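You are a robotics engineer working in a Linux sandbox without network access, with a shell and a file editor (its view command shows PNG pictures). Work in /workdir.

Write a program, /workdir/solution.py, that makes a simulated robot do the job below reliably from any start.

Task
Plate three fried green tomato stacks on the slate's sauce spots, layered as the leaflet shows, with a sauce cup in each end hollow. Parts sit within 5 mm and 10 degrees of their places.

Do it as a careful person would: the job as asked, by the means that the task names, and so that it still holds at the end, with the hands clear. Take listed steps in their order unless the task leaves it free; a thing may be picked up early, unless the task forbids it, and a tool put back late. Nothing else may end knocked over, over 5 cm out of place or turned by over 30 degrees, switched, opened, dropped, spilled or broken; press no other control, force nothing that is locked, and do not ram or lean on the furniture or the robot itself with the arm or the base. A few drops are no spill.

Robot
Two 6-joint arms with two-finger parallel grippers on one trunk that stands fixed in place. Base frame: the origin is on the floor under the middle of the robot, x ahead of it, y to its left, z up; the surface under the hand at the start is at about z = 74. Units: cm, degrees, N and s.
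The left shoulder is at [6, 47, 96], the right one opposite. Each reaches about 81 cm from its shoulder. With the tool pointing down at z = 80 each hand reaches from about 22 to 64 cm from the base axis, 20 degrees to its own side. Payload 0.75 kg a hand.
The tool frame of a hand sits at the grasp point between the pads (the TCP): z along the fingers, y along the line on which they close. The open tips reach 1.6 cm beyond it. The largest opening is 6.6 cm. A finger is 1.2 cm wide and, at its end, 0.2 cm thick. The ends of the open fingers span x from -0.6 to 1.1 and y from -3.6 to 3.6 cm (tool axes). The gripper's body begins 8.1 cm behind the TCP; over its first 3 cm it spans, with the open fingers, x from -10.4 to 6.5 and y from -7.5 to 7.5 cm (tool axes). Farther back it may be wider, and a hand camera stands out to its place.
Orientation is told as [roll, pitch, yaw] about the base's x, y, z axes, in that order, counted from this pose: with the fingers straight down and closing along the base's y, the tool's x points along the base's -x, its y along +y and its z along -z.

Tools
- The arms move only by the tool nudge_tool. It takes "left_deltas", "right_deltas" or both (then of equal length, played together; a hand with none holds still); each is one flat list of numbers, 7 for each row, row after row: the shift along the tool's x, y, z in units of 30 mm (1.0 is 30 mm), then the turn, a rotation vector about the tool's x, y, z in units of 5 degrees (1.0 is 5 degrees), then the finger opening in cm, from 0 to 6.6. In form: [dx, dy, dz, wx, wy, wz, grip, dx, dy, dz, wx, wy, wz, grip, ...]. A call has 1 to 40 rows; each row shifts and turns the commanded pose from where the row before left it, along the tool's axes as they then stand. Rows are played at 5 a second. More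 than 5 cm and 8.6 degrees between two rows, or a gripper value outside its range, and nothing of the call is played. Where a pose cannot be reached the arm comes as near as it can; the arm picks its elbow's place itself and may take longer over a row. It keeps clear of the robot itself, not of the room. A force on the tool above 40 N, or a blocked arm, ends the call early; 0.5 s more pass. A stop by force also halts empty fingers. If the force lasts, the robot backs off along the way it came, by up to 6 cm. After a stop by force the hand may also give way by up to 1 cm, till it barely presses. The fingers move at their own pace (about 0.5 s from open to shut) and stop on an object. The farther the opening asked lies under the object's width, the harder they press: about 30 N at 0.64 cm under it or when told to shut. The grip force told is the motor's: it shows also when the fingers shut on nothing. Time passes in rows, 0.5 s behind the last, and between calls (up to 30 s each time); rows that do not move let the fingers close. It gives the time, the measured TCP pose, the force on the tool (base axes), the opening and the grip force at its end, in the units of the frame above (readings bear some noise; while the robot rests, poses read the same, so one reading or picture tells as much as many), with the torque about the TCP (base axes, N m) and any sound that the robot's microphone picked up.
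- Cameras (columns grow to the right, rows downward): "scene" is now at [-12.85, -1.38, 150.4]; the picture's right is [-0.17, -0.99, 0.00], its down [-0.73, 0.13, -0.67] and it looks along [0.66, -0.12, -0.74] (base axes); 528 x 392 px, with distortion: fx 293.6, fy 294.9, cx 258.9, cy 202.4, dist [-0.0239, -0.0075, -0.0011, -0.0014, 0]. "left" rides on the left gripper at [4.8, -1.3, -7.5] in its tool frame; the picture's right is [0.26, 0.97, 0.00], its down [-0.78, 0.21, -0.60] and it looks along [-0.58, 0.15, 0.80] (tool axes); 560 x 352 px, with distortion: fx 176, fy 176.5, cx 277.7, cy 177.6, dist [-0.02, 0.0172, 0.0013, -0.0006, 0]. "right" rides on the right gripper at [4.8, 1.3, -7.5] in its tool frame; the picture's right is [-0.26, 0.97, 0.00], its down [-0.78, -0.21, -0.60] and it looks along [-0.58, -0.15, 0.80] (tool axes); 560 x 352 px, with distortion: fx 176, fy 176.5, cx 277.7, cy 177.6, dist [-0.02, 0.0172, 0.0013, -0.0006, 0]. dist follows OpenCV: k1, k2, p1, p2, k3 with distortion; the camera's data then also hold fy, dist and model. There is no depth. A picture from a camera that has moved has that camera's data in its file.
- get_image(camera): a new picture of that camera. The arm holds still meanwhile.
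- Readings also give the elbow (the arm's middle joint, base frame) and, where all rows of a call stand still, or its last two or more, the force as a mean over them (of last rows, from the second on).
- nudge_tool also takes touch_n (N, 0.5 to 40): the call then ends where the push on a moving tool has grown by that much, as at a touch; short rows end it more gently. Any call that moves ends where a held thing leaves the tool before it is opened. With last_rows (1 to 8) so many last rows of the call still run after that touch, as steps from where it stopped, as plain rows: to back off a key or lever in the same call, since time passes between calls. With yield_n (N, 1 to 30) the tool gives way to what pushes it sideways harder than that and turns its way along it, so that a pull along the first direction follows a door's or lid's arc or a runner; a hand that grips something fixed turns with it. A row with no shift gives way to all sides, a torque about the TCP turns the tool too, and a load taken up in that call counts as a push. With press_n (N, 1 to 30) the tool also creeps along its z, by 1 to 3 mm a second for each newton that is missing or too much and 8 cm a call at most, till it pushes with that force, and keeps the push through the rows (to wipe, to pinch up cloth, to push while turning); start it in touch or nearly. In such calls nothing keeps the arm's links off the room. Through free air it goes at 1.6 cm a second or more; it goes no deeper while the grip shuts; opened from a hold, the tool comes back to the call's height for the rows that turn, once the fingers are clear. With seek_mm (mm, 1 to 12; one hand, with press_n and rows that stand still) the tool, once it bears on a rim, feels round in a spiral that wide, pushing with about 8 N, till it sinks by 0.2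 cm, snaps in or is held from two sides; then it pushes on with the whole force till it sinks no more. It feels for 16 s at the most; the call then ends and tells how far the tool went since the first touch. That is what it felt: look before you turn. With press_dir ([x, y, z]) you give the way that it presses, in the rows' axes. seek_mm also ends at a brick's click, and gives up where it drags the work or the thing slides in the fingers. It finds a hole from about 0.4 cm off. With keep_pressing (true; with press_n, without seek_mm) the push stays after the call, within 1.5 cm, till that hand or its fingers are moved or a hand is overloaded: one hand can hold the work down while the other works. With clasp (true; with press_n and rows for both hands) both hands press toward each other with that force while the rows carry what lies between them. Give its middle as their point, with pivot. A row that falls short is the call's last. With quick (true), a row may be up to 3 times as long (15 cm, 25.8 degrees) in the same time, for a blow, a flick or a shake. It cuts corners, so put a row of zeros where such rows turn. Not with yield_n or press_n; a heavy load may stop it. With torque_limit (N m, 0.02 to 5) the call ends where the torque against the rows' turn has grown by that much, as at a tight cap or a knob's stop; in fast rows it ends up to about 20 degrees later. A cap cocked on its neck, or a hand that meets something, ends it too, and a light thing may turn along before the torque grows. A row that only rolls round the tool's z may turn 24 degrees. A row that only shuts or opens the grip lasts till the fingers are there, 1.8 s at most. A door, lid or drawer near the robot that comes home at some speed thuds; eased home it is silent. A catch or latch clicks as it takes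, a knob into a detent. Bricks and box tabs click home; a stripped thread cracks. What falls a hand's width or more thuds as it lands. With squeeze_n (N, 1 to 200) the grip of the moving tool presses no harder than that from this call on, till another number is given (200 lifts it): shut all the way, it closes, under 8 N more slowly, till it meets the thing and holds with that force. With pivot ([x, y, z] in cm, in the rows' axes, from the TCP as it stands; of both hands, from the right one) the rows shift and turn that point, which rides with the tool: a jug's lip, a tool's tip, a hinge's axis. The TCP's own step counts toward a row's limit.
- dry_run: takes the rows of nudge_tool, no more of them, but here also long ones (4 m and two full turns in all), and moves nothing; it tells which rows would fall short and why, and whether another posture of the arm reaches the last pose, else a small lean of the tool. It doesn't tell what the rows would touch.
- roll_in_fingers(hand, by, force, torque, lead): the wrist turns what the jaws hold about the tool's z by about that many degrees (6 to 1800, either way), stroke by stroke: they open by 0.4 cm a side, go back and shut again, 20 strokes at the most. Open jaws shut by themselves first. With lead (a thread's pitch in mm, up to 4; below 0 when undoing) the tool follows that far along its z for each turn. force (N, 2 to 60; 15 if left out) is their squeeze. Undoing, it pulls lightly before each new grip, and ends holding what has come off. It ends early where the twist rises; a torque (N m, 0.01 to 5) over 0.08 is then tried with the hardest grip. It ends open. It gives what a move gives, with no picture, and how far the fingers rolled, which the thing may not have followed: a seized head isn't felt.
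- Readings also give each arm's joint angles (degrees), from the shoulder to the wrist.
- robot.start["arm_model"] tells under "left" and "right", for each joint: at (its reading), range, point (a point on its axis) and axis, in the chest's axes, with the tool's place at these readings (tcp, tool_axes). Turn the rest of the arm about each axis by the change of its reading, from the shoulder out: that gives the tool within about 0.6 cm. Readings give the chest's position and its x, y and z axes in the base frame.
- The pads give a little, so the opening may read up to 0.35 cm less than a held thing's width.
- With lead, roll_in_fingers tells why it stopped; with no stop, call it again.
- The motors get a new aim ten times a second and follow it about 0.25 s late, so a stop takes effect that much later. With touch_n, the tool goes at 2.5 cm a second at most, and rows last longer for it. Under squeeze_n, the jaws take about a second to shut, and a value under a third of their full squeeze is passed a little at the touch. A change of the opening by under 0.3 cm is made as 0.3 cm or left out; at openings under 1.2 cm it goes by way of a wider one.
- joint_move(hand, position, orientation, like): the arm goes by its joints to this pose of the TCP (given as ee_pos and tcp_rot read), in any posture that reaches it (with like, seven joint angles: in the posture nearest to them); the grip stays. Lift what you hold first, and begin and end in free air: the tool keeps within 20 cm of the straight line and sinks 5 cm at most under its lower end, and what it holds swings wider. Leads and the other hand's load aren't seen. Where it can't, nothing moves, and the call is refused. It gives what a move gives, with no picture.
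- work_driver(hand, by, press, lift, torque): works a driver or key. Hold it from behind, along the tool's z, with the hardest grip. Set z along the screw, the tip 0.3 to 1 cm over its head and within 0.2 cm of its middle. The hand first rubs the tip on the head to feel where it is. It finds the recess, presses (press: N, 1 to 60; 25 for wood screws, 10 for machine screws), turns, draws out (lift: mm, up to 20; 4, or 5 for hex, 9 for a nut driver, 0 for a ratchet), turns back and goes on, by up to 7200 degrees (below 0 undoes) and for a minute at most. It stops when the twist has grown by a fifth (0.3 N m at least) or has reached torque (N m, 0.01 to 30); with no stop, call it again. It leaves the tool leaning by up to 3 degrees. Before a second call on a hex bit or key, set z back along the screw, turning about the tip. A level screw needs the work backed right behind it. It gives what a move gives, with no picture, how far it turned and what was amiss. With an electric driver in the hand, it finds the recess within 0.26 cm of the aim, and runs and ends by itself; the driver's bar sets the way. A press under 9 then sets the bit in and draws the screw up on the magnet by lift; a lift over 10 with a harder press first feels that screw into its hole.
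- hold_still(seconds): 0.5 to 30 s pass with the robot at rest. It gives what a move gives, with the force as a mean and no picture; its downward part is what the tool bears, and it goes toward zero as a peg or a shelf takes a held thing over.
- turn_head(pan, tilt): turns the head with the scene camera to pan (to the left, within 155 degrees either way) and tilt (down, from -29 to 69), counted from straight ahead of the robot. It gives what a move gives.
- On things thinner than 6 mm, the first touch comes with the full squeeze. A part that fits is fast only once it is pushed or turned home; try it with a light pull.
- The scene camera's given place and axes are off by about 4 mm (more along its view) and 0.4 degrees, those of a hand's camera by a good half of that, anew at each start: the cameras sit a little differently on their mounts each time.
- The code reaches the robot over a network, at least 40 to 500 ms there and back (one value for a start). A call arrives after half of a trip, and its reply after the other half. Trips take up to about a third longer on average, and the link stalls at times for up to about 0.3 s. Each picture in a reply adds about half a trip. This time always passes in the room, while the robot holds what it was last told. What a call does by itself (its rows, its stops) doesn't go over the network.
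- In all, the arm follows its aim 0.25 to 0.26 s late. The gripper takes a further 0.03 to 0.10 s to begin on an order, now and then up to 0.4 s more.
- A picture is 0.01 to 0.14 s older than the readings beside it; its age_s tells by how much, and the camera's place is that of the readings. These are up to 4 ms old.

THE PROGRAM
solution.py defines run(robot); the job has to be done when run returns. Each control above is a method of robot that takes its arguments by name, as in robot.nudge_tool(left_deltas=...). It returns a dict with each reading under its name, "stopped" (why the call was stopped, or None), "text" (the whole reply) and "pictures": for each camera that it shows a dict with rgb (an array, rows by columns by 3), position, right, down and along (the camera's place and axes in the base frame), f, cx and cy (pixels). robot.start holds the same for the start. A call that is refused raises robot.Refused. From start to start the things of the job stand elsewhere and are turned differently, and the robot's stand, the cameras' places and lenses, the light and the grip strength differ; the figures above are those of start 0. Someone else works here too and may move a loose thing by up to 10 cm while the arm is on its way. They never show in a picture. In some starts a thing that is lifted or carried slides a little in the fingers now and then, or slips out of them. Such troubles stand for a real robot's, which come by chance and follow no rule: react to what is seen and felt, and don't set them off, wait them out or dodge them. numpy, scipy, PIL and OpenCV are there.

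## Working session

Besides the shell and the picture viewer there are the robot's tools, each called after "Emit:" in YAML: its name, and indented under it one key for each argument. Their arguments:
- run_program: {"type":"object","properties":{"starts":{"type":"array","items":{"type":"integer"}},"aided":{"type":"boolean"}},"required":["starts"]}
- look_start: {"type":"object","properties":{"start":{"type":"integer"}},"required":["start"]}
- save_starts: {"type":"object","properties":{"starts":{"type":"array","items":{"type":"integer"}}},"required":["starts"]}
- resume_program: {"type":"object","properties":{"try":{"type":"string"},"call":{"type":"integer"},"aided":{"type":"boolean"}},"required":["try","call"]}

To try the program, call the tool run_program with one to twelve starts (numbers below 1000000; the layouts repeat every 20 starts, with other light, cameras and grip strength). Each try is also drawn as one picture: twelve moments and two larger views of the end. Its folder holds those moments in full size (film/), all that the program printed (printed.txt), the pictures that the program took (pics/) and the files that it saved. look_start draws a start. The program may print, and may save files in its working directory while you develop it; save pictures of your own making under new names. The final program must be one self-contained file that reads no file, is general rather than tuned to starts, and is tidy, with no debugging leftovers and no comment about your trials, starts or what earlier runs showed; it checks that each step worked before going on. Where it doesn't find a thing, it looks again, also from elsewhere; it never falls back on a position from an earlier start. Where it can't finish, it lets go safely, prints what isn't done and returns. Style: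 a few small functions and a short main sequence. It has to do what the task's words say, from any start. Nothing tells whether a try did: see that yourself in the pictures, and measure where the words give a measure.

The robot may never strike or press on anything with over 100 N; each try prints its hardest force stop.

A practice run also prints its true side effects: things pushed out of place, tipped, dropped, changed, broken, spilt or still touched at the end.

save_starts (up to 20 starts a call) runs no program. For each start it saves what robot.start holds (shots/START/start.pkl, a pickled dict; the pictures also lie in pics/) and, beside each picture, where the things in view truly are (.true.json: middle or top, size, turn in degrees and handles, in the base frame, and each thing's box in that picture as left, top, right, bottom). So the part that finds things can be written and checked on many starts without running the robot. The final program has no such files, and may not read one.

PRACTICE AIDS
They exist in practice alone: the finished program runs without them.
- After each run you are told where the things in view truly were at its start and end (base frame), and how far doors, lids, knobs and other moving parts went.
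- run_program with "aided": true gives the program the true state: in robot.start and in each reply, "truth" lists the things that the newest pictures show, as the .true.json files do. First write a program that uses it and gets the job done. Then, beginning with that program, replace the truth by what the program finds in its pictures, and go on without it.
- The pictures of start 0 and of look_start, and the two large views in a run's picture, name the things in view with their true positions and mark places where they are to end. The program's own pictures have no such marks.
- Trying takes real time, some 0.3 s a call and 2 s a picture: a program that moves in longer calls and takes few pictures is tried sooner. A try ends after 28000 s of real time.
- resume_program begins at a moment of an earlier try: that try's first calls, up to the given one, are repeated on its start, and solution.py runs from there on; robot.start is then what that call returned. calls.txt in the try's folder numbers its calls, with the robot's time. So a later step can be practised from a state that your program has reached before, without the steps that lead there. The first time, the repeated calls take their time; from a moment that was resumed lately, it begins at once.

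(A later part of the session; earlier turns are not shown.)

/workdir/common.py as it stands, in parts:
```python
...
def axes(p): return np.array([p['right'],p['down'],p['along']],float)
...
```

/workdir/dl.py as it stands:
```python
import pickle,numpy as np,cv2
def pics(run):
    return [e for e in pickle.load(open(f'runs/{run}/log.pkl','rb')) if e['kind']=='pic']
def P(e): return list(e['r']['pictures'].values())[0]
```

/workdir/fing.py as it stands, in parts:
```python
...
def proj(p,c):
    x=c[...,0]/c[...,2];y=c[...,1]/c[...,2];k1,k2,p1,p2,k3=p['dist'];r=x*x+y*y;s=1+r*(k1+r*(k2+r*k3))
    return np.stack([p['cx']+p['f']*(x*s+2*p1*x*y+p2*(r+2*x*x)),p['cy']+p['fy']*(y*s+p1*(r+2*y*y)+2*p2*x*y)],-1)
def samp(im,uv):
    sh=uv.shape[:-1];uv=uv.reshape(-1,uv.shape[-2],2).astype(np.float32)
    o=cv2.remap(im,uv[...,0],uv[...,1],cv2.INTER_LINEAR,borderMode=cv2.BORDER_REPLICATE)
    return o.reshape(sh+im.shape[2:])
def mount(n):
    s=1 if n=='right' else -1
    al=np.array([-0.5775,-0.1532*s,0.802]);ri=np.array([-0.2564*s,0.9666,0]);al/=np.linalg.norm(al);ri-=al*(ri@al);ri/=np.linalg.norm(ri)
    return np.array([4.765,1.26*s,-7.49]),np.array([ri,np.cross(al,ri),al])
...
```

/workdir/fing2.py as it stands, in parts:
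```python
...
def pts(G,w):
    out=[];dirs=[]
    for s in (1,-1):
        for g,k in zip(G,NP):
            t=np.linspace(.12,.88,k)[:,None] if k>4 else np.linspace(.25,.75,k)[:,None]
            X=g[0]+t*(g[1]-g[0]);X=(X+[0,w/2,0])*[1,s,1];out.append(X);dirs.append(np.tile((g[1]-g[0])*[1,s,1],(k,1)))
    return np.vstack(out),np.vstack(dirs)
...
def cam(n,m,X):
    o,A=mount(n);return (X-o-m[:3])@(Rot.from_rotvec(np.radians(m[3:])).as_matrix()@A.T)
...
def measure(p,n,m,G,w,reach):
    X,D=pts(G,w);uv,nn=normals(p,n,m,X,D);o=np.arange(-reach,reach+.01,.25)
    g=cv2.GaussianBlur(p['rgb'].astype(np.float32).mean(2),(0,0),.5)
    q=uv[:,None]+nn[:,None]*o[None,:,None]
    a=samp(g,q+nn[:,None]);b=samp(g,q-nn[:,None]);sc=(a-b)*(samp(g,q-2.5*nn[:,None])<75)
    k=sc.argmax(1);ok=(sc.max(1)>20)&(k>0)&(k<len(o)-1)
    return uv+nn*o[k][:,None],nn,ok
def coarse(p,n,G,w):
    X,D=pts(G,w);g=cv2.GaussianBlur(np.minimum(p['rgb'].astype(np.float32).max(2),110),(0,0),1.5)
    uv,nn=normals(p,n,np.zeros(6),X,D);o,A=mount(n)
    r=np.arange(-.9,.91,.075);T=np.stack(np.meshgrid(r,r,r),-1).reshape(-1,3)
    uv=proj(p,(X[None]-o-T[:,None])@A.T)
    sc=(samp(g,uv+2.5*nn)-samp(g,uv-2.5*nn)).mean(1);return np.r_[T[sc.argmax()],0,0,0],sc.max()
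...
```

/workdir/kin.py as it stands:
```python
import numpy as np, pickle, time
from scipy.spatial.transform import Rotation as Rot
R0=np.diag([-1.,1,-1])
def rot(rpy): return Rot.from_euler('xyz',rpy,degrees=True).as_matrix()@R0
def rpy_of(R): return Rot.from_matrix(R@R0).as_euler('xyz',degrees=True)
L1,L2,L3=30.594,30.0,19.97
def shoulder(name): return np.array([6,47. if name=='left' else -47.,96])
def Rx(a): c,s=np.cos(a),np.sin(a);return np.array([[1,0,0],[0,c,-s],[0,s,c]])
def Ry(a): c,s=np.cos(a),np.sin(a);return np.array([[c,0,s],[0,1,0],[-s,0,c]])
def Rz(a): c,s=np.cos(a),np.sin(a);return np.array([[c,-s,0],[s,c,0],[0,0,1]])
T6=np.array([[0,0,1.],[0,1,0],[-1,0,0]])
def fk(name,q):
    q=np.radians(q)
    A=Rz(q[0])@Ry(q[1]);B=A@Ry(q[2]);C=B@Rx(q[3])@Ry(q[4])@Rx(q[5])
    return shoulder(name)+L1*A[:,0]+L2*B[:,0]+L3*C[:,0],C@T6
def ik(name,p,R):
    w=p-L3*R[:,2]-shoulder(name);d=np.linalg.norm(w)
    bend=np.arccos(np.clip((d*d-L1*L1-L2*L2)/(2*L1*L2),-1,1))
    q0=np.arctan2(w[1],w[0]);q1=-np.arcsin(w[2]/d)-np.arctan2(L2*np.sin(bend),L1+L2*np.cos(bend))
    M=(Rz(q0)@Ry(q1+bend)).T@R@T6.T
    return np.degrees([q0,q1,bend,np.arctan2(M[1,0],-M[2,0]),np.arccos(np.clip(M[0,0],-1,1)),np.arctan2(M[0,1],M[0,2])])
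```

View /workdir/v/z.png

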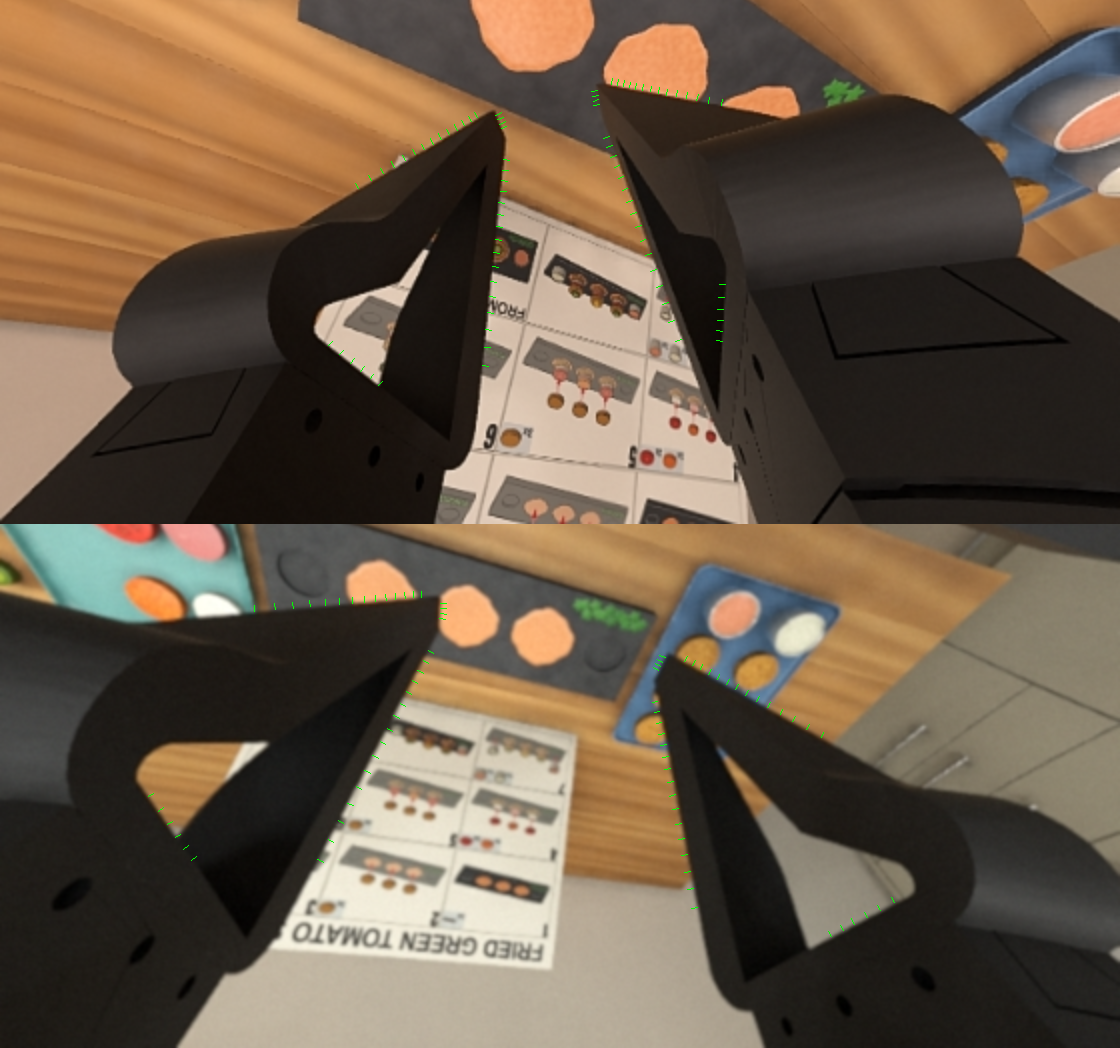

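```bash
cd /workdir; cat > rect.py <<'EOF'
from fing import *
import json
def top(p,o,A,x0,x1,y0,y1,z,res):
    X,Y=np.meshgrid(np.arange(x1,x0,-res),np.arange(y1,y0,-res),indexing='ij')
    c=(np.stack([X,Y,X*0+z],-1)-o)@A.T
    return samp(p['rgb'],proj(p,c))
out=[]
for run in ['006_start9','006_start11','006_start0']:
    e=pics(run)[0];p=P(e);A=np.array([p['right'],p['down'],p['along']])
    im=top(p,p['position'],A,20,65,-65,60,75.5,.1).copy()
    for t in e['r']['truth']:
        c=t['centre'];cv2.drawMarker(im,(int((60-c[1])*10),int((65-c[0])*10)),(0,0,0),0,8)
    out.append(im[:,:,::-1])
cv2.imwrite('v/z.png',np.vstack(out))
EOF
python3 rect.py
```

```text
(no output)
```

View /workdir/v/z.png

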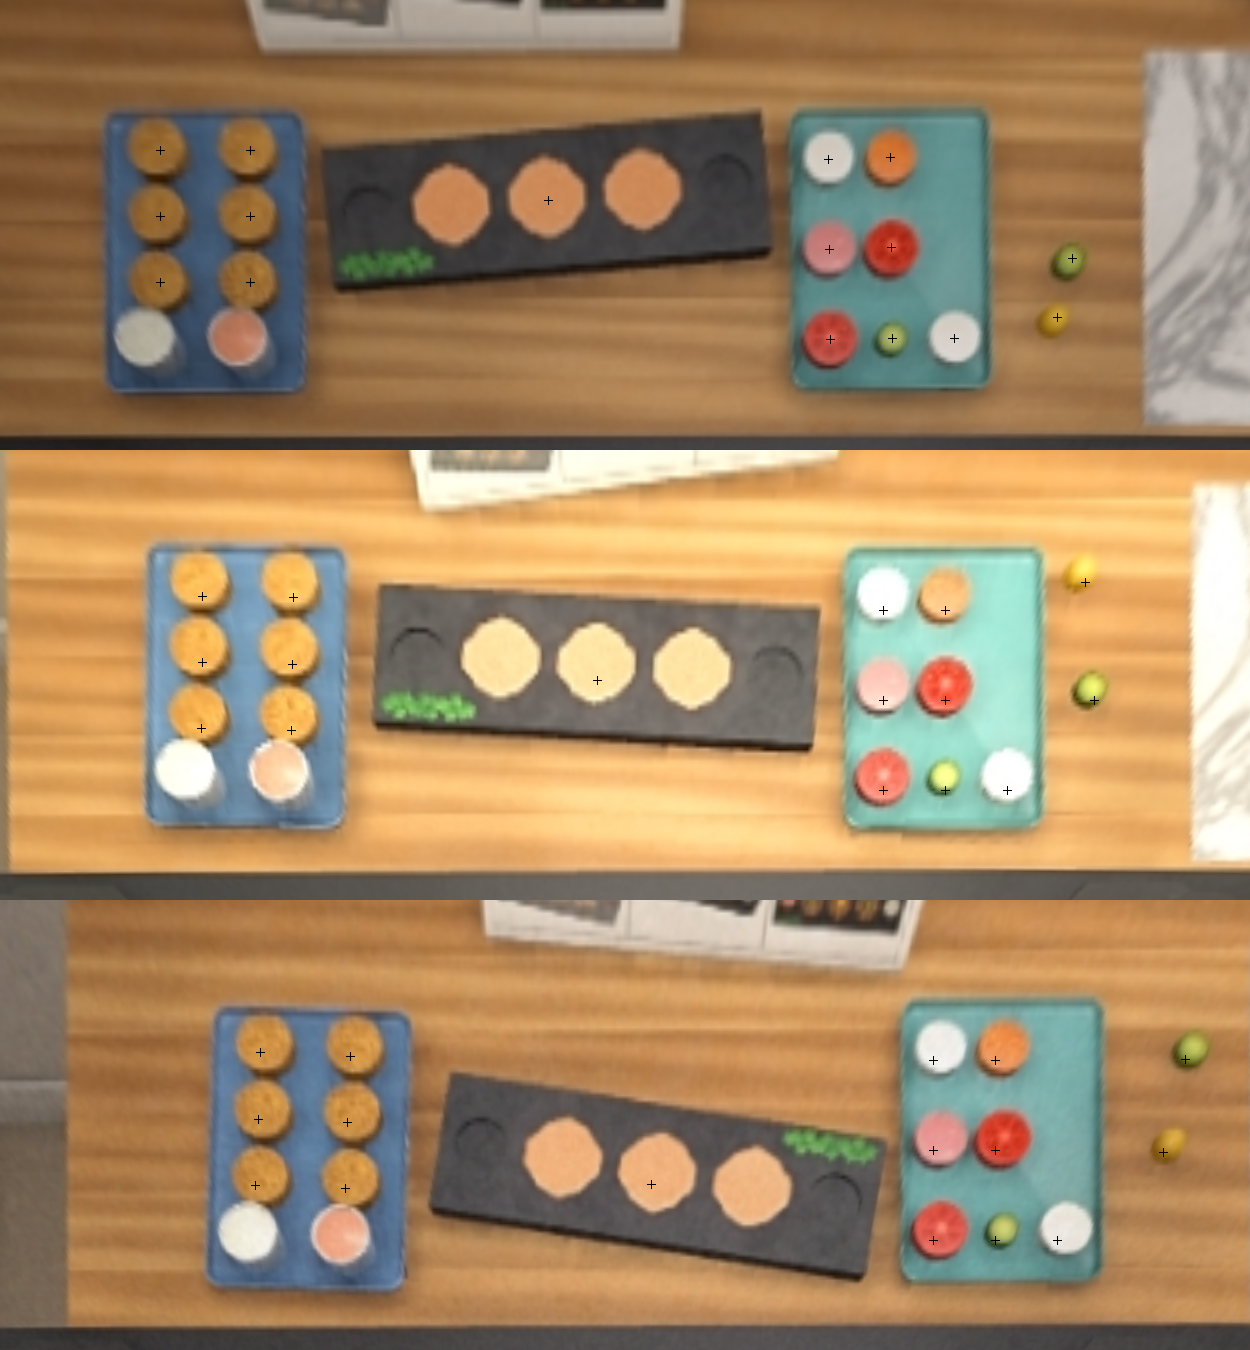

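```bash
cd /workdir; cat > vis.py <<'EOF'
import numpy as np, cv2
from collections import namedtuple
from scipy.spatial.transform import Rotation
UP=np.array([0,0,1.])
Kind=namedtuple('Kind','radius height edge foot')
KINDS={'fried':Kind(2.78,1.4,0.15,2.75),'mozzarella':Kind(2.5,1.1,0.03,2.5),'ham':Kind(2.6,1.1,0.03,2.6),'red':Kind(2.7,1.1,0.15,2.65),
 'pimento':Kind(2.5,1.1,0.05,2.5),'pickle':Kind(1.6,1.0,0.1,1.55),'yellow':Kind(1.5,1.7,1.5,1.5),'pink':Kind(2.7,3.4,0.05,2.3),'white':Kind(2.7,3.4,0.05,2.3)}
def unit(v): return v/np.linalg.norm(v,axis=-1,keepdims=True)
def turn(rv): return Rotation.from_rotvec(rv).as_matrix()
def sample(image,uv):
    flat=uv.reshape(-1,2).astype(np.float32);n=len(flat)
    flat=np.resize(flat,(-(-n//1024),1024,2))
    out=cv2.remap(image,flat,None,cv2.INTER_LINEAR,borderMode=cv2.BORDER_REPLICATE)
    return out.reshape(-1,*image.shape[2:])[:n].reshape(uv.shape[:-1]+image.shape[2:])
class View:
    def __init__(s,pic,origin=None,axes=None):
        s.pic=pic;s.rgb=pic['rgb']
        s.origin=np.array(pic['position'] if origin is None else origin,float)
        s.axes=np.array([pic['right'],pic['down'],pic['along']] if axes is None else axes,float)
        s.lab=cv2.cvtColor(s.rgb.astype(np.float32)/255,cv2.COLOR_RGB2Lab)
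        s.clear=np.zeros(s.rgb.shape[:2],np.float32);s.clear[4:-4,4:-4]=1
        s._slopes={}
    def project(s,X):
        c=(X-s.origin)@s.axes.T;p=s.pic;z=np.maximum(c[...,2],0.1)
        x=c[...,0]/z;y=c[...,1]/z;k1,k2,p1,p2,k3=p['dist'];r=np.minimum(x*x+y*y,4);g=1+r*(k1+r*(k2+r*k3))
        return np.stack([p['cx']+p['f']*(x*g+2*p1*x*y+p2*(r+2*x*x)),p['cy']+p['fy']*(y*g+p1*(r+2*y*y)+2*p2*x*y)],-1)
    def normals(s,X,T):
        uv=s.project(X);t=unit(s.project(X+0.01*T)-uv+1e-12)
        return uv,np.stack([t[...,1],-t[...,0]],-1)
    def slope(s,uv,n,blur):
        if blur not in s._slopes:
            g=cv2.GaussianBlur(s.lab,(0,0),blur)
            s._slopes[blur]=[cv2.Sobel(g,cv2.CV_32F,dx,1-dx,ksize=1)/2 for dx in (1,0)]
        gx,gy=s._slopes[blur]
        return sample(gx,uv)*n[...,:1]+sample(gy,uv)*n[...,1:]
    def edges(s,X,T,reach):
        uv,n=s.normals(X,T);t=n[:,::-1]*[1,-1];steps=np.arange(-reach-.5,reach+.6,.5)
        q=uv[:,None]+n[:,None]*steps[:,None]
        g=np.linalg.norm(sum(s.slope(q+k*t[:,None],n[:,None],0.8) for k in (-2,-1,0,1,2))/5,axis=-1)
        peak=(g[:,1:-1]>=g[:,2:])&(g[:,1:-1]>g[:,:-2])
        score=peak*g[:,1:-1]*np.exp(-.5*(steps[1:-1]/reach)**2)
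        k=score.argmax(1)+1;i=np.arange(len(k));a,b,c=g[i,k-1],g[i,k],g[i,k+1]
        off=steps[k]+.25*(a-c)/np.minimum(a-2*b+c,-1e-6)*(score.max(1)>0)
        found=uv+n*off[:,None]
        w=(score.max(1)>0)*np.clip((b-0.7)/4,0,1)*(sample(s.clear,found)>.99)
        return off,w,uv,n
    def search(s,X,T,shifts,blur):
        uv,n=s.normals(X,T);ok=sample(s.clear,uv)>.5
        uv=s.project(X[None]+shifts[:,None])
        g=np.linalg.norm(s.slope(uv,n,blur),axis=-1)*blur
        c=sample(s.clear,uv)
        return ((g/(g+3))*c).sum(1)/np.maximum(c.sum(1),.6*len(X))
def outline(kind,base,eye,axis=UP,n=48):
    a=np.linspace(0,2*np.pi,n,endpoint=False)[:,None]
    e1=unit(np.cross([0.3,1,0.1],axis));out=np.cos(a)*e1+np.sin(a)*np.cross(axis,e1);T=np.cross(axis,out)
    core=base+out*(kind.radius-kind.edge)+axis*(kind.height-kind.edge)
    v=eye-core;facing=(v*out).sum(1,keepdims=True);near=facing[:,0]>0
    far=core+kind.edge*unit(out*(v@axis)[:,None]-axis*facing)
    X=np.where(near[:,None],core+kind.edge*(out+axis)*.7,far);part=near*1
    foot=base+out*kind.foot+axis*0.05
    if kind.edge>1: return np.where(near[:,None],foot,far),T,near*2
    low=facing[:,0]>0.15*(v@axis)+(kind.radius-kind.foot)/kind.height*(v@axis)
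    return np.vstack([X,foot[low]]),np.vstack([T,T[low]]),np.r_[part,np.full(low.sum(),2)]
def hidden(X,eye,solids,margin=0.15):
    h=np.zeros(len(X),bool)
    for kind,b in solids:
        d=eye-X;lo=np.maximum((b[2]-X[:,2])/d[:,2],0);hi=(b[2]+kind.height+margin-X[:,2])/d[:,2]
        t=np.clip(((b-X)[:,:2]*d[:,:2]).sum(1)/(d[:,:2]**2).sum(1),lo,np.maximum(hi,lo))
        h|=(hi>margin*1.5/d[:,2])&(np.linalg.norm((X+t[:,None]*d-b)[:,:2],axis=1)<kind.radius+margin)
    return h
def grid(*spans):
    return np.stack(np.meshgrid(*[np.arange(-round(r/st),round(r/st)+1)*st for r,st in spans]),-1).reshape(-1,len(spans))
FINGER=np.array([[-.05,0,1.6],[.9,0,1.6],[.8,.2,1.7],[1.75,2.15,-2.9],[2.6,.6,-5.2],[2.6,2.6,-5.2],[-2.6,.6,-5.3],[-2.6,2.6,-5.3],[2,.7,-5.8]])
def mask_fingers(view,p,R,width):
    m=np.zeros(view.clear.shape,np.uint8)
    for side in (1,-1):
        uv=view.project(p+((FINGER+[0,width/2,0])*[1,side,1])@R.T)
        uv=np.vstack([uv,[[280+side*700,350],[uv[6,0],400]]])
        cv2.fillConvexPoly(m,cv2.convexHull(np.int32(np.round(uv))),1)
    view.clear[cv2.dilate(m,np.ones((7,7),np.uint8))>0]=0
def locate(view,kind,base,span,depth=1.0):
    X,T,_=outline(kind,base,view.origin);ray=unit(base-view.origin)
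    for sp,dp,st,blur in ((span,depth,.15,2.0),(.2,.4,.05,1.0)):
        g=grid((sp,st),(sp,st),(dp,st*2));sh=g*[1,1,0]+g[:,2:]*ray
        sc=view.search(X,T,sh,blur);base=base+sh[sc.argmax()]
        X,T,_=outline(kind,base,view.origin)
    return base,sc.max()
def rows(view,X,T,reach):
    off,w,uv,n=view.edges(X,T,reach)
    g=np.stack([((view.project(X+1e-3*e)-uv)*n).sum(1)/1e-3 for e in np.eye(3)],1)
    return g,off,w
EOF
cat > ana.py <<'EOF'
from dl import *
from kin import *
from vis import *
import fing2,fing
np.set_printoptions(precision=2,suppress=True,linewidth=200)
G,_=pickle.load(open('fing.pkl','rb'))
def calib(n,p):
    m=fing2.coarse(p,n,G,6.6)[0]
    for reach in (4,2,2):
        q,nn,ok=fing2.measure(p,n,m,G,6.6,reach)
        m=fing.least_squares(lambda m:np.r_[m[:3]/.3,m[3:]/.25,(((fing.proj(p,fing2.cam(n,m,fing2.pts(G,6.6)[0]))-q)*nn).sum(1)/.4)[ok]],m,loss='cauchy').x
    o,A=fing.mount(n);return o+m[:3],A@Rot.from_rotvec(np.radians(m[3:])).as_matrix()
def mkview(e,mounts):
    n=e['arm'];p=P(e);R=rot(e['last'][n+'_tcp_rot']);t=np.array(e['last'][n+'_ee_pos'])
    o0,A0=fing.mount(n);Ap=np.array([p['right'],p['down'],p['along']]);R=Rot.from_matrix(Ap.T@A0).as_matrix();t=p['position']-R@o0
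    o,A=mounts[n];v=View(p,t+R@o,A@R.T);mask_fingers(v,t,R,e['last'][n+'_width']);return v,t,R
def truth(L):
    T=[(t['name'].split()[0],np.array([*t['centre'][:2],t['foot_top_z'][0]])) for t in L[0]['r']['truth']]
    F=sorted([b for n,b in T if n=='fried'],key=lambda b:b[0]);a=sorted(F[:2],key=lambda b:b[1]);d=unit(np.mean(F[:2],0)-np.mean(F[4:],0))
    return [x for x in T if x[0]!='slate']+[('pink',a[0]+6.8*d),('white',a[1]+6.8*d)]
def show(v,cs,s=2):
    im=cv2.resize(v.rgb[:,:,::-1],None,fx=s,fy=s,interpolation=cv2.INTER_CUBIC);im[cv2.resize(v.clear,None,fx=s,fy=s)<.5]//=2
    for X in cs:
        for u in v.project(X): 
            if abs(u).max()<2000:cv2.circle(im,tuple(np.int32(((u+.5)*s-.5)*16)),10,(0,255,0),-1,cv2.LINE_AA,4)
    return im
def fit(v,t,things,sig=.05):
    found=[]
    for n,b in things:
        X,T,_=outline(KINDS[n],b,v.origin)
        if (sample(v.clear,v.project(X))>.5).mean()<.5 or np.linalg.norm(b-t)>22:continue
        f,sc=locate(v,KINDS[n],b,2.4,1.6)
        if sc>.55:found.append([n,b,f,sc])
    if not found:return None
    N=len(found);x=np.zeros(6+3*N);o0,A0=v.origin.copy(),v.axes.copy();cur=[f[2].copy() for f in found]
    piv=t.copy();first=True;stats=[]
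    for reach in (2,2,2,2,2,2):
        H=np.zeros((6+3*N,)*2);rhs=np.zeros(6+3*N);stats=[]
        for i,(n,b,f,sc) in enumerate(found):
            X,T,part=outline(KINDS[n],cur[i],v.origin);g,off,w=rows(v,X,T,reach)
            w=w*~hidden(X,v.origin,[(KINDS[found[j][0]],cur[j]) for j in range(N) if j!=i])/(1+(off/.7)**2)/1.0
            J=np.zeros((len(X),6+3*N));J[:,:3]=-g;J[:,3:6]=-np.cross(X-piv,g);J[:,6+3*i:9+3*i]=g
            H+=J.T@(J*w[:,None]);rhs+=J.T@(w*off);stats.append((n,X,part,g,off,w,cur[i].copy()))
            k=slice(6+3*i,9+3*i);W=np.diag(1/np.array([sig,sig,.03])**2) if n not in('pink','white') else np.diag(1/np.array([1,1,.3])**2);H[k,k]+=W;rhs[k]+=W@(b-cur[i])
        W=np.diag(1/np.array([1,1,1,.1,.1,.1])**2);H[:6,:6]+=W;rhs[:6]-=W@x[:6]
        d=np.linalg.solve(H,rhs);x+=d;Q=turn(d[3:6])
        v.origin=piv+d[:3]+Q@(v.origin-piv);v.axes=v.axes@Q.T;piv=piv+d[:3]
        for i in range(N):cur[i]=cur[i]+d[6+3*i:9+3*i]
    C=np.sqrt(np.diag(np.linalg.inv(H)))
    return piv-t,np.degrees(Rot.from_matrix(v.axes.T@A0).as_rotvec()),C,stats,found
if __name__=='__main__':
  ims=[];allst=[]
  for run in ['006_start0','006_start9','006_start11','006_start8']:
    L=pics(run);T=truth(L);mounts={n:calib(n,P([e for e in L[1:] if e['arm']==n][0])) for n in ('left','right')};print(run)
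    for i,e in enumerate(L[1:]):
        if e['tag'].split()[0] in('hollow','spot') or 'grip' in e['tag']:continue
        v,t,R=mkview(e,mounts);r=fit(v,t,T)
        if r is None:print(i,e['tag'],'none');continue
        q=ik(e['arm'],t,R);Rt=turn(np.radians(r[1]))@R
        print(f"{i:2d} {e['tag']:11s}",r[0],r[1],'tool',R.T@r[1],'sd',np.degrees(r[2][3:6]),len(r[4]),'dq',ik(e['arm'],t+r[0],Rt)-q)
        if run=='006_start9':ims.append(show(v,[s[1] for s in r[3]],1.5)[:330,150:700])
        allst+=[(s,v.origin) for s in r[3]]
  pickle.dump(allst,open('st.pkl','wb'))
  ims=ims[1::2][:9];cv2.imwrite('v/z.png',np.vstack([np.hstack(ims[k:k+3]) for k in (0,3,6)]))
EOF
time python3 ana.py
```

```text
006_start0
 0 fried 0 6   [ 0.19 -0.18 -0.04] [-0.31 -0.43  0.92] tool [ 0.17 -0.51 -0.92] sd [0.5  0.82 0.29] 4 dq [-0.07  0.13 -0.14 -0.19 -0.5  -0.89]
 1 fried 0 2   [ 0.4  -0.08  0.01] [-0.91  2.11 -0.02] tool [ 1.47  1.76 -0.  ] sd [1.98 1.87 5.72] 1 dq [ 0.67  1.6  -2.99 -1.72  3.19  1.62]
 2 fried 20 6  [ 0.11 -0.14  0.23] [-1.16 -0.41  1.06] tool [ 0.37 -0.94 -1.26] sd [0.29 0.36 0.3 ] 4 dq [ 0.1  -0.36  0.27 -0.92 -0.85 -0.34]
 3 fried 20 2  [ 0.08 -0.16  0.17] [-1.03 -0.61  1.14] tool [ 0.14 -1.06 -1.27] sd [0.22 0.32 0.3 ] 4 dq [-0.08 -0.31  0.44 -0.36 -1.18 -1.  ]
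 4 cup 0 5     [ 0.12 -0.18  0.09] [-1.35 -0.39  1.14] tool [ 0.72 -1.19 -1.15] sd [0.4  0.46 0.41] 5 dq [ 0.35 -0.42  0.4  -0.98 -1.17 -0.14]
 5 cup 0 2     [ 0.01 -0.11  0.14] [-1.61 -0.59  0.95] tool [ 0.78 -1.52 -0.96] sd [0.31 0.31 0.28] 6 dq [ 0.34 -0.82  0.93 -1.19 -1.62  0.28]
 6 cup 15 5    [ 0.14 -0.42  0.24] [-0.16 -0.11  0.94] tool [-0.1  -0.12 -0.95] sd [0.44 0.39 0.44] 5 dq [-0.82  0.17 -0.83  0.3   0.78 -1.9 ]
 7 cup 15 2    [-0.07 -0.38  0.16] [-0.16 -0.66  1.03] tool [-0.12 -0.67 -1.03] sd [0.4  0.27 0.37] 5 dq [-1.33 -0.19 -0.06  1.91  0.25 -4.02]
14 moz 0 6     [ 0.2  -0.38  0.35] [-0.09  2.59  0.68] tool [-1.76  1.91 -0.66] sd [0.72 1.7  0.7 ] 2 dq [-0.81  1.25 -2.93  0.7   4.22 -1.8 ]
15 moz 0 2     [-0.04 -0.17  0.27] [-1.08  1.34  0.07] tool [-0.17  1.71 -0.06] sd [0.47 1.02 0.68] 2 dq [ 0.09  0.41 -1.41 -0.78  2.6   0.49]
16 ham 15 6    [-0.2  -0.13  0.15] [-0.27  1.3   0.4 ] tool [-0.81  1.11 -0.19] sd [0.41 0.4  0.3 ] 4 dq [-0.26 -0.03 -0.63 -0.24  2.05 -0.16]
17 ham 15 2    [-0.16 -0.1   0.18] [0.04 1.86 0.69] tool [-1.48  1.28 -0.31] sd [0.31 0.35 0.29] 4 dq [-0.54  0.08 -1.04  0.11  2.96 -0.81]
18 pim 0 6     [ 0.11 -0.15  0.2 ] [-1.1   1.54  0.35] tool [-0.32  1.87 -0.34] sd [0.65 0.43 0.35] 3 dq [ 0.16  0.87 -1.96 -0.98  2.79  0.35]
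19 pim 0 2     [ 0.05 -0.11  0.22] [-1.18  1.52  0.44] tool [-0.25  1.91 -0.43] sd [0.58 0.43 0.39] 2 dq [ 0.25  0.66 -1.78 -1.14  2.82  0.52]
20 red 0 6     [-0.07 -0.18  0.11] [-0.82  0.83  0.2 ] tool [-0.01  1.16 -0.19] sd [0.46 0.23 0.21] 5 dq [ 0.09  0.21 -0.6  -0.84  1.38  0.46]
21 red 0 2     [-0.05 -0.14  0.07] [-0.71  0.86  0.35] tool [-0.1   1.11 -0.35] sd [0.34 0.18 0.21] 4 dq [ 0.09  0.23 -0.63 -0.79  1.38  0.34]
22 pick 0 6    [-1.31 -0.39  1.01] [ 2.39 -6.25 -1.04] tool [ 2.74 -6.11  0.98] sd [2.73 1.2  0.71] 2 dq [-2.84 -5.59  7.75  5.47 -7.26 -5.22]
23 pick 0 2    [-0.07  0.2   0.39] [-0.81  1.83 -0.01] tool [-0.73  1.87  0.03] sd [2.27 1.91 5.73] 1 dq [ 0.77  0.19 -1.3  -1.54  2.68  1.74]
24 yell 15 6   [-0.08  0.33  0.09] [0.46 1.35 0.42] tool [-1.35  0.63 -0.07] sd [0.23 0.2  0.16] 5 dq [ 0.52  0.24 -0.74 -0.95  1.74  1.27]
25 yell 15 2   [-0.15  0.41  0.19] [0.36 1.12 0.15] tool [-1.05  0.53  0.13] sd [0.25 0.19 0.21] 3 dq [ 0.62 -0.25 -0.28 -1.22  1.38  1.85]
006_start9
 0 fried 0 6   [0.14 0.2  0.03] [ 0.89  1.86 -0.78] tool [-0.37  2.03  0.78] sd [0.39 0.55 0.28] 4 dq [ 0.12  1.29 -2.32  0.43  3.06  0.69]
 1 fried 0 2   [0.07 0.14 0.01] [ 1.04  1.6  -0.88] tool [-0.58  1.81  0.88] sd [0.28 0.42 0.28] 4 dq [-0.07  1.01 -1.93  0.7   2.73  0.41]
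 2 fried 20 6  [ 0.09 -0.08 -0.03] [ 1.1   2.03 -0.94] tool [-0.54  2.12  1.2 ] sd [0.35 0.42 0.32] 4 dq [-0.51  0.81 -1.82  1.8   3.12 -0.93]
 3 fried 20 2  [ 0.01 -0.08 -0.08] [ 0.93  1.61 -1.02] tool [-0.39  1.68  1.22] sd [0.27 0.34 0.36] 3 dq [-0.4   0.48 -1.25  2.05  2.46 -1.14]
 4 cup 0 5     [ 0.07 -0.05  0.03] [ 2.04  1.42 -0.92] tool [-1.85  1.66  0.93] sd [0.57 0.47 0.68] 4 dq [-1.57  1.07 -1.31  2.55  1.95 -2.44]
 5 cup 0 2     [ 0.07 -0.    0.04] [ 1.6   1.26 -0.92] tool [-1.43  1.45  0.93] sd [0.43 0.3  0.35] 5 dq [-1.13  0.8  -1.18  2.28  1.85 -1.99]
 6 cup 15 5    [0.27 0.42 0.01] [ 1.41  0.99 -0.74] tool [-1.17  1.    1.08] sd [0.38 0.33 0.39] 6 dq [ 0.85  0.7  -1.04 -0.17  1.7   2.09]
 7 cup 15 2    [0.24 0.44 0.01] [ 1.32  0.71 -0.79] tool [-1.07  0.71  1.11] sd [0.3  0.26 0.33] 6 dq [ 0.78  0.4  -0.77 -0.26  1.45  2.15]
14 moz 0 6     [ 0.11 -0.31  0.46] [ 2.59  4.01 -1.13] tool [-4.66  1.03  1.18] sd [0.73 1.71 0.7 ] 2 dq [-2.05  1.04 -2.71  4.49  4.11 -2.65]
15 moz 0 2     [-0.04 -0.17  0.42] [ 1.94  3.2  -1.81] tool [-3.62  0.9   1.84] sd [0.48 1.1  0.68] 2 dq [-1.46  0.53 -1.84  3.65  3.26 -1.39]
16 ham 15 6    [ 0.11 -0.39  0.3 ] [ 2.03  3.21 -2.31] tool [-2.95  0.85  3.21] sd [0.44 0.42 0.3 ] 4 dq [-2.11  0.1  -1.03  5.29  2.83 -3.13]
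17 ham 15 2    [ 0.17 -0.4   0.27] [ 2.2   3.46 -2.17] tool [-3.28  0.9   3.16] sd [0.36 0.39 0.36] 3 dq [-2.34  0.13 -1.13  6.87  3.22 -5.11]
18 pim 0 6     [ 0.19 -0.1   0.35] [ 1.81  3.27 -1.67] tool [-3.58  1.02  1.69] sd [0.73 0.47 0.35] 3 dq [-1.42  1.34 -3.05  3.18  4.12 -1.13]
19 pim 0 2     [ 0.13 -0.13  0.28] [ 1.66  2.99 -1.96] tool [-3.28  0.94  1.98] sd [0.7  0.58 0.4 ] 2 dq [-1.33  1.03 -2.52  3.09  3.7  -1.  ]
20 red 0 6     [-0.01 -0.17  0.22] [ 1.74  2.49 -2.38] tool [-2.97  0.52  2.4 ] sd [0.49 0.24 0.21] 5 dq [-1.59  0.37 -1.07  3.32  2.19 -1.2 ]
21 red 0 2     [ 0.03 -0.17  0.15] [ 1.65  2.42 -2.6 ] tool [-2.86  0.54  2.62] sd [0.36 0.21 0.21] 4 dq [-1.56  0.41 -1.08  3.51  2.14 -1.38]
22 pick 0 6    [-0.04  0.08  0.63] [ 1.21  0.92 -2.85] tool [-1.48 -0.22  2.86] sd [0.51 0.75 0.29] 3 dq [-0.59 -0.47 -0.9   1.6   2.29  1.2 ]
23 pick 0 2    [ 0.06 -0.07  0.24] [ 1.46  1.79 -3.17] tool [-2.28  0.22  3.19] sd [0.62 0.65 0.2 ] 3 dq [-0.98  0.5  -1.57  2.17  2.88  0.55]
24 yell 15 6   [0.59 0.22 0.23] [ 1.72  4.17 -3.43] tool [-3.09  1.71  4.43] sd [0.82 1.37 0.4 ] 3 dq [ 0.07  2.17 -3.72 -1.62  4.92  6.18]
25 yell 15 2   [ 0.22 -0.06  0.53] [ 2.3   2.17 -1.2 ] tool [-2.71 -0.1   2.02] sd [1.62 1.07 0.89] 2 dq [-1.52  0.14 -2.08 -0.91  4.72  1.83]
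006_start11
 0 fried 0 6   [ 0.27 -0.01  0.01] [ 2.18  0.33 -3.36] tool [-2.1   0.7   3.35] sd [0.46 0.69 0.29] 4 dq [-0.89  0.81 -1.43  2.44  1.3   1.23]
 1 fried 0 2   [ 0.21 -0.01 -0.03] [ 1.92  0.28 -3.41] tool [-1.86  0.61  3.4 ] sd [0.49 0.74 0.34] 3 dq [-0.79  0.65 -1.14  2.31  1.08  1.25]
 2 fried 20 6  [ 0.09 -0.26  0.1 ] [ 2.1  -1.01 -3.27] tool [-1.07 -0.07  3.87] sd [0.3  0.34 0.3 ] 4 dq [-0.97  0.1  -0.38  3.31  0.2  -0.04]
 3 fried 20 2  [ 0.02 -0.32  0.06] [ 1.8  -0.97 -3.3 ] tool [-0.78 -0.15  3.8 ] sd [0.26 0.34 0.36] 3 dq [-0.94  0.05 -0.22  3.59  0.01 -0.5 ]
 4 cup 0 5     [0.33 0.1  0.03] [ 1.22 -1.1  -3.6 ] tool [-1.6  -0.24  3.62] sd [0.4  0.43 0.42] 5 dq [-0.57  0.16 -0.27  2.21 -0.15  1.52]
 5 cup 0 2     [0.2  0.04 0.05] [ 0.93 -1.24 -3.55] tool [-1.43 -0.51  3.56] sd [0.31 0.27 0.3 ] 6 dq [-0.68 -0.14  0.07  2.23 -0.46  1.16]
 6 cup 15 5    [ 0.34 -0.34  0.21] [ 3.01 -0.14 -2.83] tool [-2.15 -0.13  3.52] sd [0.51 0.34 0.7 ] 4 dq [-2.52  0.81 -1.37  4.95  1.89 -3.19]
 7 cup 15 2    [ 0.15 -0.2   0.13] [ 1.76 -0.8  -3.22] tool [-0.84 -0.78  3.58] sd [0.53 0.29 0.37] 4 dq [-1.39 -0.02 -0.14  4.17  0.2  -1.67]
14 moz 0 6     [ 0.3  -0.25  0.21] [-0.18  3.39  1.29] tool [-2.27  2.54 -1.28] sd [0.76 1.79 0.7 ] 2 dq [-0.9   2.04 -4.07  1.22  5.25 -2.71]
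15 moz 0 2     [ 0.17 -0.23  0.24] [-0.06  3.56  1.24] tool [-2.48  2.56 -1.23] sd [0.53 1.23 0.69] 2 dq [-0.89  1.72 -3.77  1.48  5.38 -2.89]
16 ham 15 6    [ 0.01 -0.14  0.07] [-0.5   1.47  0.76] tool [-0.87  1.39 -0.55] sd [0.44 0.41 0.3 ] 4 dq [-0.43  0.45 -1.2   0.24  2.42 -1.1 ]
17 ham 15 2    [ 0.   -0.15  0.1 ] [-0.07  1.99  0.92] tool [-1.55  1.45 -0.52] sd [0.34 0.37 0.3 ] 4 dq [-0.82  0.38 -1.37  1.33  3.11 -2.41]
18 pim 0 6     [ 0.07 -0.14  0.1 ] [-0.37  1.85  0.65] tool [-1.05  1.57 -0.64] sd [0.3  0.44 0.17] 4 dq [-0.27  1.02 -1.99  0.15  2.86 -0.98]
19 pim 0 2     [-0.   -0.15  0.1 ] [-0.23  1.71  0.68] tool [-1.05  1.38 -0.67] sd [0.27 0.38 0.18] 3 dq [-0.28  0.73 -1.59  0.28  2.58 -1.12]
20 red 0 6     [ 0.02 -0.13  0.01] [-0.45  1.46  0.7 ] tool [-0.73  1.35 -0.69] sd [0.24 0.25 0.14] 6 dq [-0.24  0.75 -1.2   0.08  1.99 -0.98]
21 red 0 2     [-0.   -0.16  0.02] [-0.31  1.27  0.71] tool [-0.69  1.11 -0.7 ] sd [0.19 0.18 0.14] 5 dq [-0.31  0.49 -0.95  0.19  1.76 -1.15]
22 pick 0 6    [0.02 0.01 0.02] [0.18 1.66 0.89] tool [-1.31  1.05 -0.88] sd [0.31 0.21 0.17] 5 dq [-0.02  0.85 -1.37  0.05  2.2  -0.93]
23 pick 0 2    [-0.02  0.02  0.07] [0.07 1.65 0.69] tool [-1.22  1.11 -0.68] sd [0.24 0.16 0.18] 4 dq [ 0.06  0.6  -1.28 -0.11  2.33 -0.53]
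24 yell 15 6   [-0.76 -0.02  0.52] [-0.18 -1.35 -0.29] tool [ 1.12 -0.82 -0.01] sd [0.57 0.89 0.34] 2 dq [-0.14 -2.34  2.98  0.55 -1.95 -0.66]
25 yell 15 2   [-0.49 -0.18  0.38] [ 1.5  -0.64 -0.01] tool [-0.58 -1.52  0.16] sd [3.27 3.28 5.72] 1 dq [-1.06 -1.14  1.55  2.81 -0.15 -3.08]
006_start8
 0 fried 0 6   [ 0.15  0.02 -0.05] [ 2.45  3.01 -1.9 ] tool [-2.28  3.15  1.88] sd [0.42 0.76 0.34] 3 dq [-0.92  2.25 -3.89  2.49  4.8  -0.09]
 1 fried 0 2   [ 0.12  0.01 -0.04] [ 2.12  3.11 -2.09] tool [-1.95  3.24  2.07] sd [0.32 0.58 0.34] 3 dq [-0.79  2.11 -3.83  2.25  4.96  0.13]
 2 fried 20 6  [ 0.11  0.   -0.18] [ 2.27  2.41 -2.68] tool [-0.55  2.92  3.04] sd [0.34 0.44 0.31] 4 dq [-0.3   1.32 -2.5   1.49  4.1   1.44]
 3 fried 20 2  [-0.   -0.14 -0.24] [ 2.23  2.11 -2.6 ] tool [-0.6   2.63  2.99] sd [0.27 0.35 0.37] 3 dq [-0.6   1.03 -2.07  2.4   3.67  0.16]
 4 cup 0 5     [ 0.39  0.62 -0.2 ] [ 1.75  1.65 -2.38] tool [-1.05  2.16  2.38] sd [0.6  0.51 0.7 ] 4 dq [ 0.66  1.71 -1.72  1.48  2.16  2.03]
 5 cup 0 2     [ 0.24  0.47 -0.13] [ 2.06  1.32 -2.55] tool [-1.46  1.95  2.56] sd [0.43 0.3  0.36] 5 dq [ 0.02  1.27 -1.48  2.24  2.17  0.87]
 6 cup 15 5    [ 0.15  0.07 -0.22] [ 1.74  2.17 -2.64] tool [-0.98  2.2   2.99] sd [0.51 0.42 0.45] 5 dq [-0.59  1.61 -1.71  2.03  2.37  0.65]
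 7 cup 15 2    [ 0.07 -0.07 -0.27] [ 1.38  1.72 -2.64] tool [-0.64  1.74  2.89] sd [0.45 0.29 0.37] 5 dq [-0.69  1.26 -1.29  1.98  1.82  0.38]
14 moz 0 6     [0.27 0.02 0.4 ] [ 2.74  1.04 -6.07] tool [-2.63 -1.23  6.09] sd [0.66 1.51 0.69] 2 dq [-1.17 -0.03 -0.68  3.04  0.35  3.96]
15 moz 0 2     [-0.02  0.19  0.28] [ 1.99 -1.05 -6.68] tool [-0.61 -2.18  6.68] sd [0.43 0.85 0.68] 2 dq [-0.25 -1.49  2.35  1.34 -2.78  5.83]
16 ham 15 6    [0.05 0.11 0.51] [ 3.04  0.21 -7.18] tool [-0.33 -1.99  7.54] sd [0.41 0.39 0.3 ] 4 dq [-0.26 -1.15  1.18  1.66 -1.79  5.95]
17 ham 15 2    [ 0.1  -0.01  0.45] [ 3.51  0.51 -6.86] tool [-0.93 -2.12  7.37] sd [0.33 0.35 0.36] 3 dq [-0.75 -1.04  1.3   3.64 -1.83  3.49]
18 pim 0 6     [0.09 0.09 0.27] [ 2.05 -1.3  -6.69] tool [-0.49 -2.4   6.68] sd [0.78 0.68 0.39] 3 dq [-0.47 -1.36  2.01  1.53 -2.66  5.58]
19 pim 0 2     [0.17 0.08 0.22] [ 1.7  -0.93 -6.68] tool [-0.52 -1.9   6.68] sd [0.61 0.6  0.39] 3 dq [-0.45 -0.86  1.2   1.4  -1.89  5.55]
20 red 0 6     [-0.    0.18  0.17] [ 1.87 -1.45 -7.08] tool [-0.24 -2.37  7.08] sd [0.47 0.3  0.23] 5 dq [-0.23 -1.22  1.76  1.24 -2.7   6.11]
21 red 0 2     [0.06 0.16 0.14] [ 1.83 -1.54 -7.21] tool [-0.16 -2.41  7.21] sd [0.35 0.24 0.23] 5 dq [-0.25 -1.08  1.74  1.26 -2.88  6.11]
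22 pick 0 6    [-0.42  0.29  0.45] [-1.13 -4.22 -0.08] tool [ 3.79 -2.18  0.06] sd [2.78 2.3  5.72] 1 dq [ 0.78 -3.68  5.89 -1.3  -6.43  1.49]
23 pick 0 2    [ 0.12 -0.02  0.35] [ 0.27 -0.56  0.  ] tool [ 0.21 -0.59 -0.01] sd [2.15 1.87 5.73] 1 dq [-0.13 -0.49  0.18  0.33 -0.24 -0.3 ]
24 yell 15 6   [ 0.09 -0.53  0.8 ] [ 1.    0.65 -7.07] tool [ 0.74 -0.3   7.12] sd [1.42 1.42 0.52] 2 dq [-0.61 -0.92 -0.27 -0.25  0.48  6.98]
25 yell 15 2   [-0.12 -0.63  0.54] [ 1.08 -0.25 -7.15] tool [ 1.32 -0.98  7.04] sd [1.05 1.06 0.51] 2 dq [-0.94 -1.28  1.2   0.9  -1.23  5.48]
real	0m27.041s
user	0m24.016s
sys	0m3.131s
```

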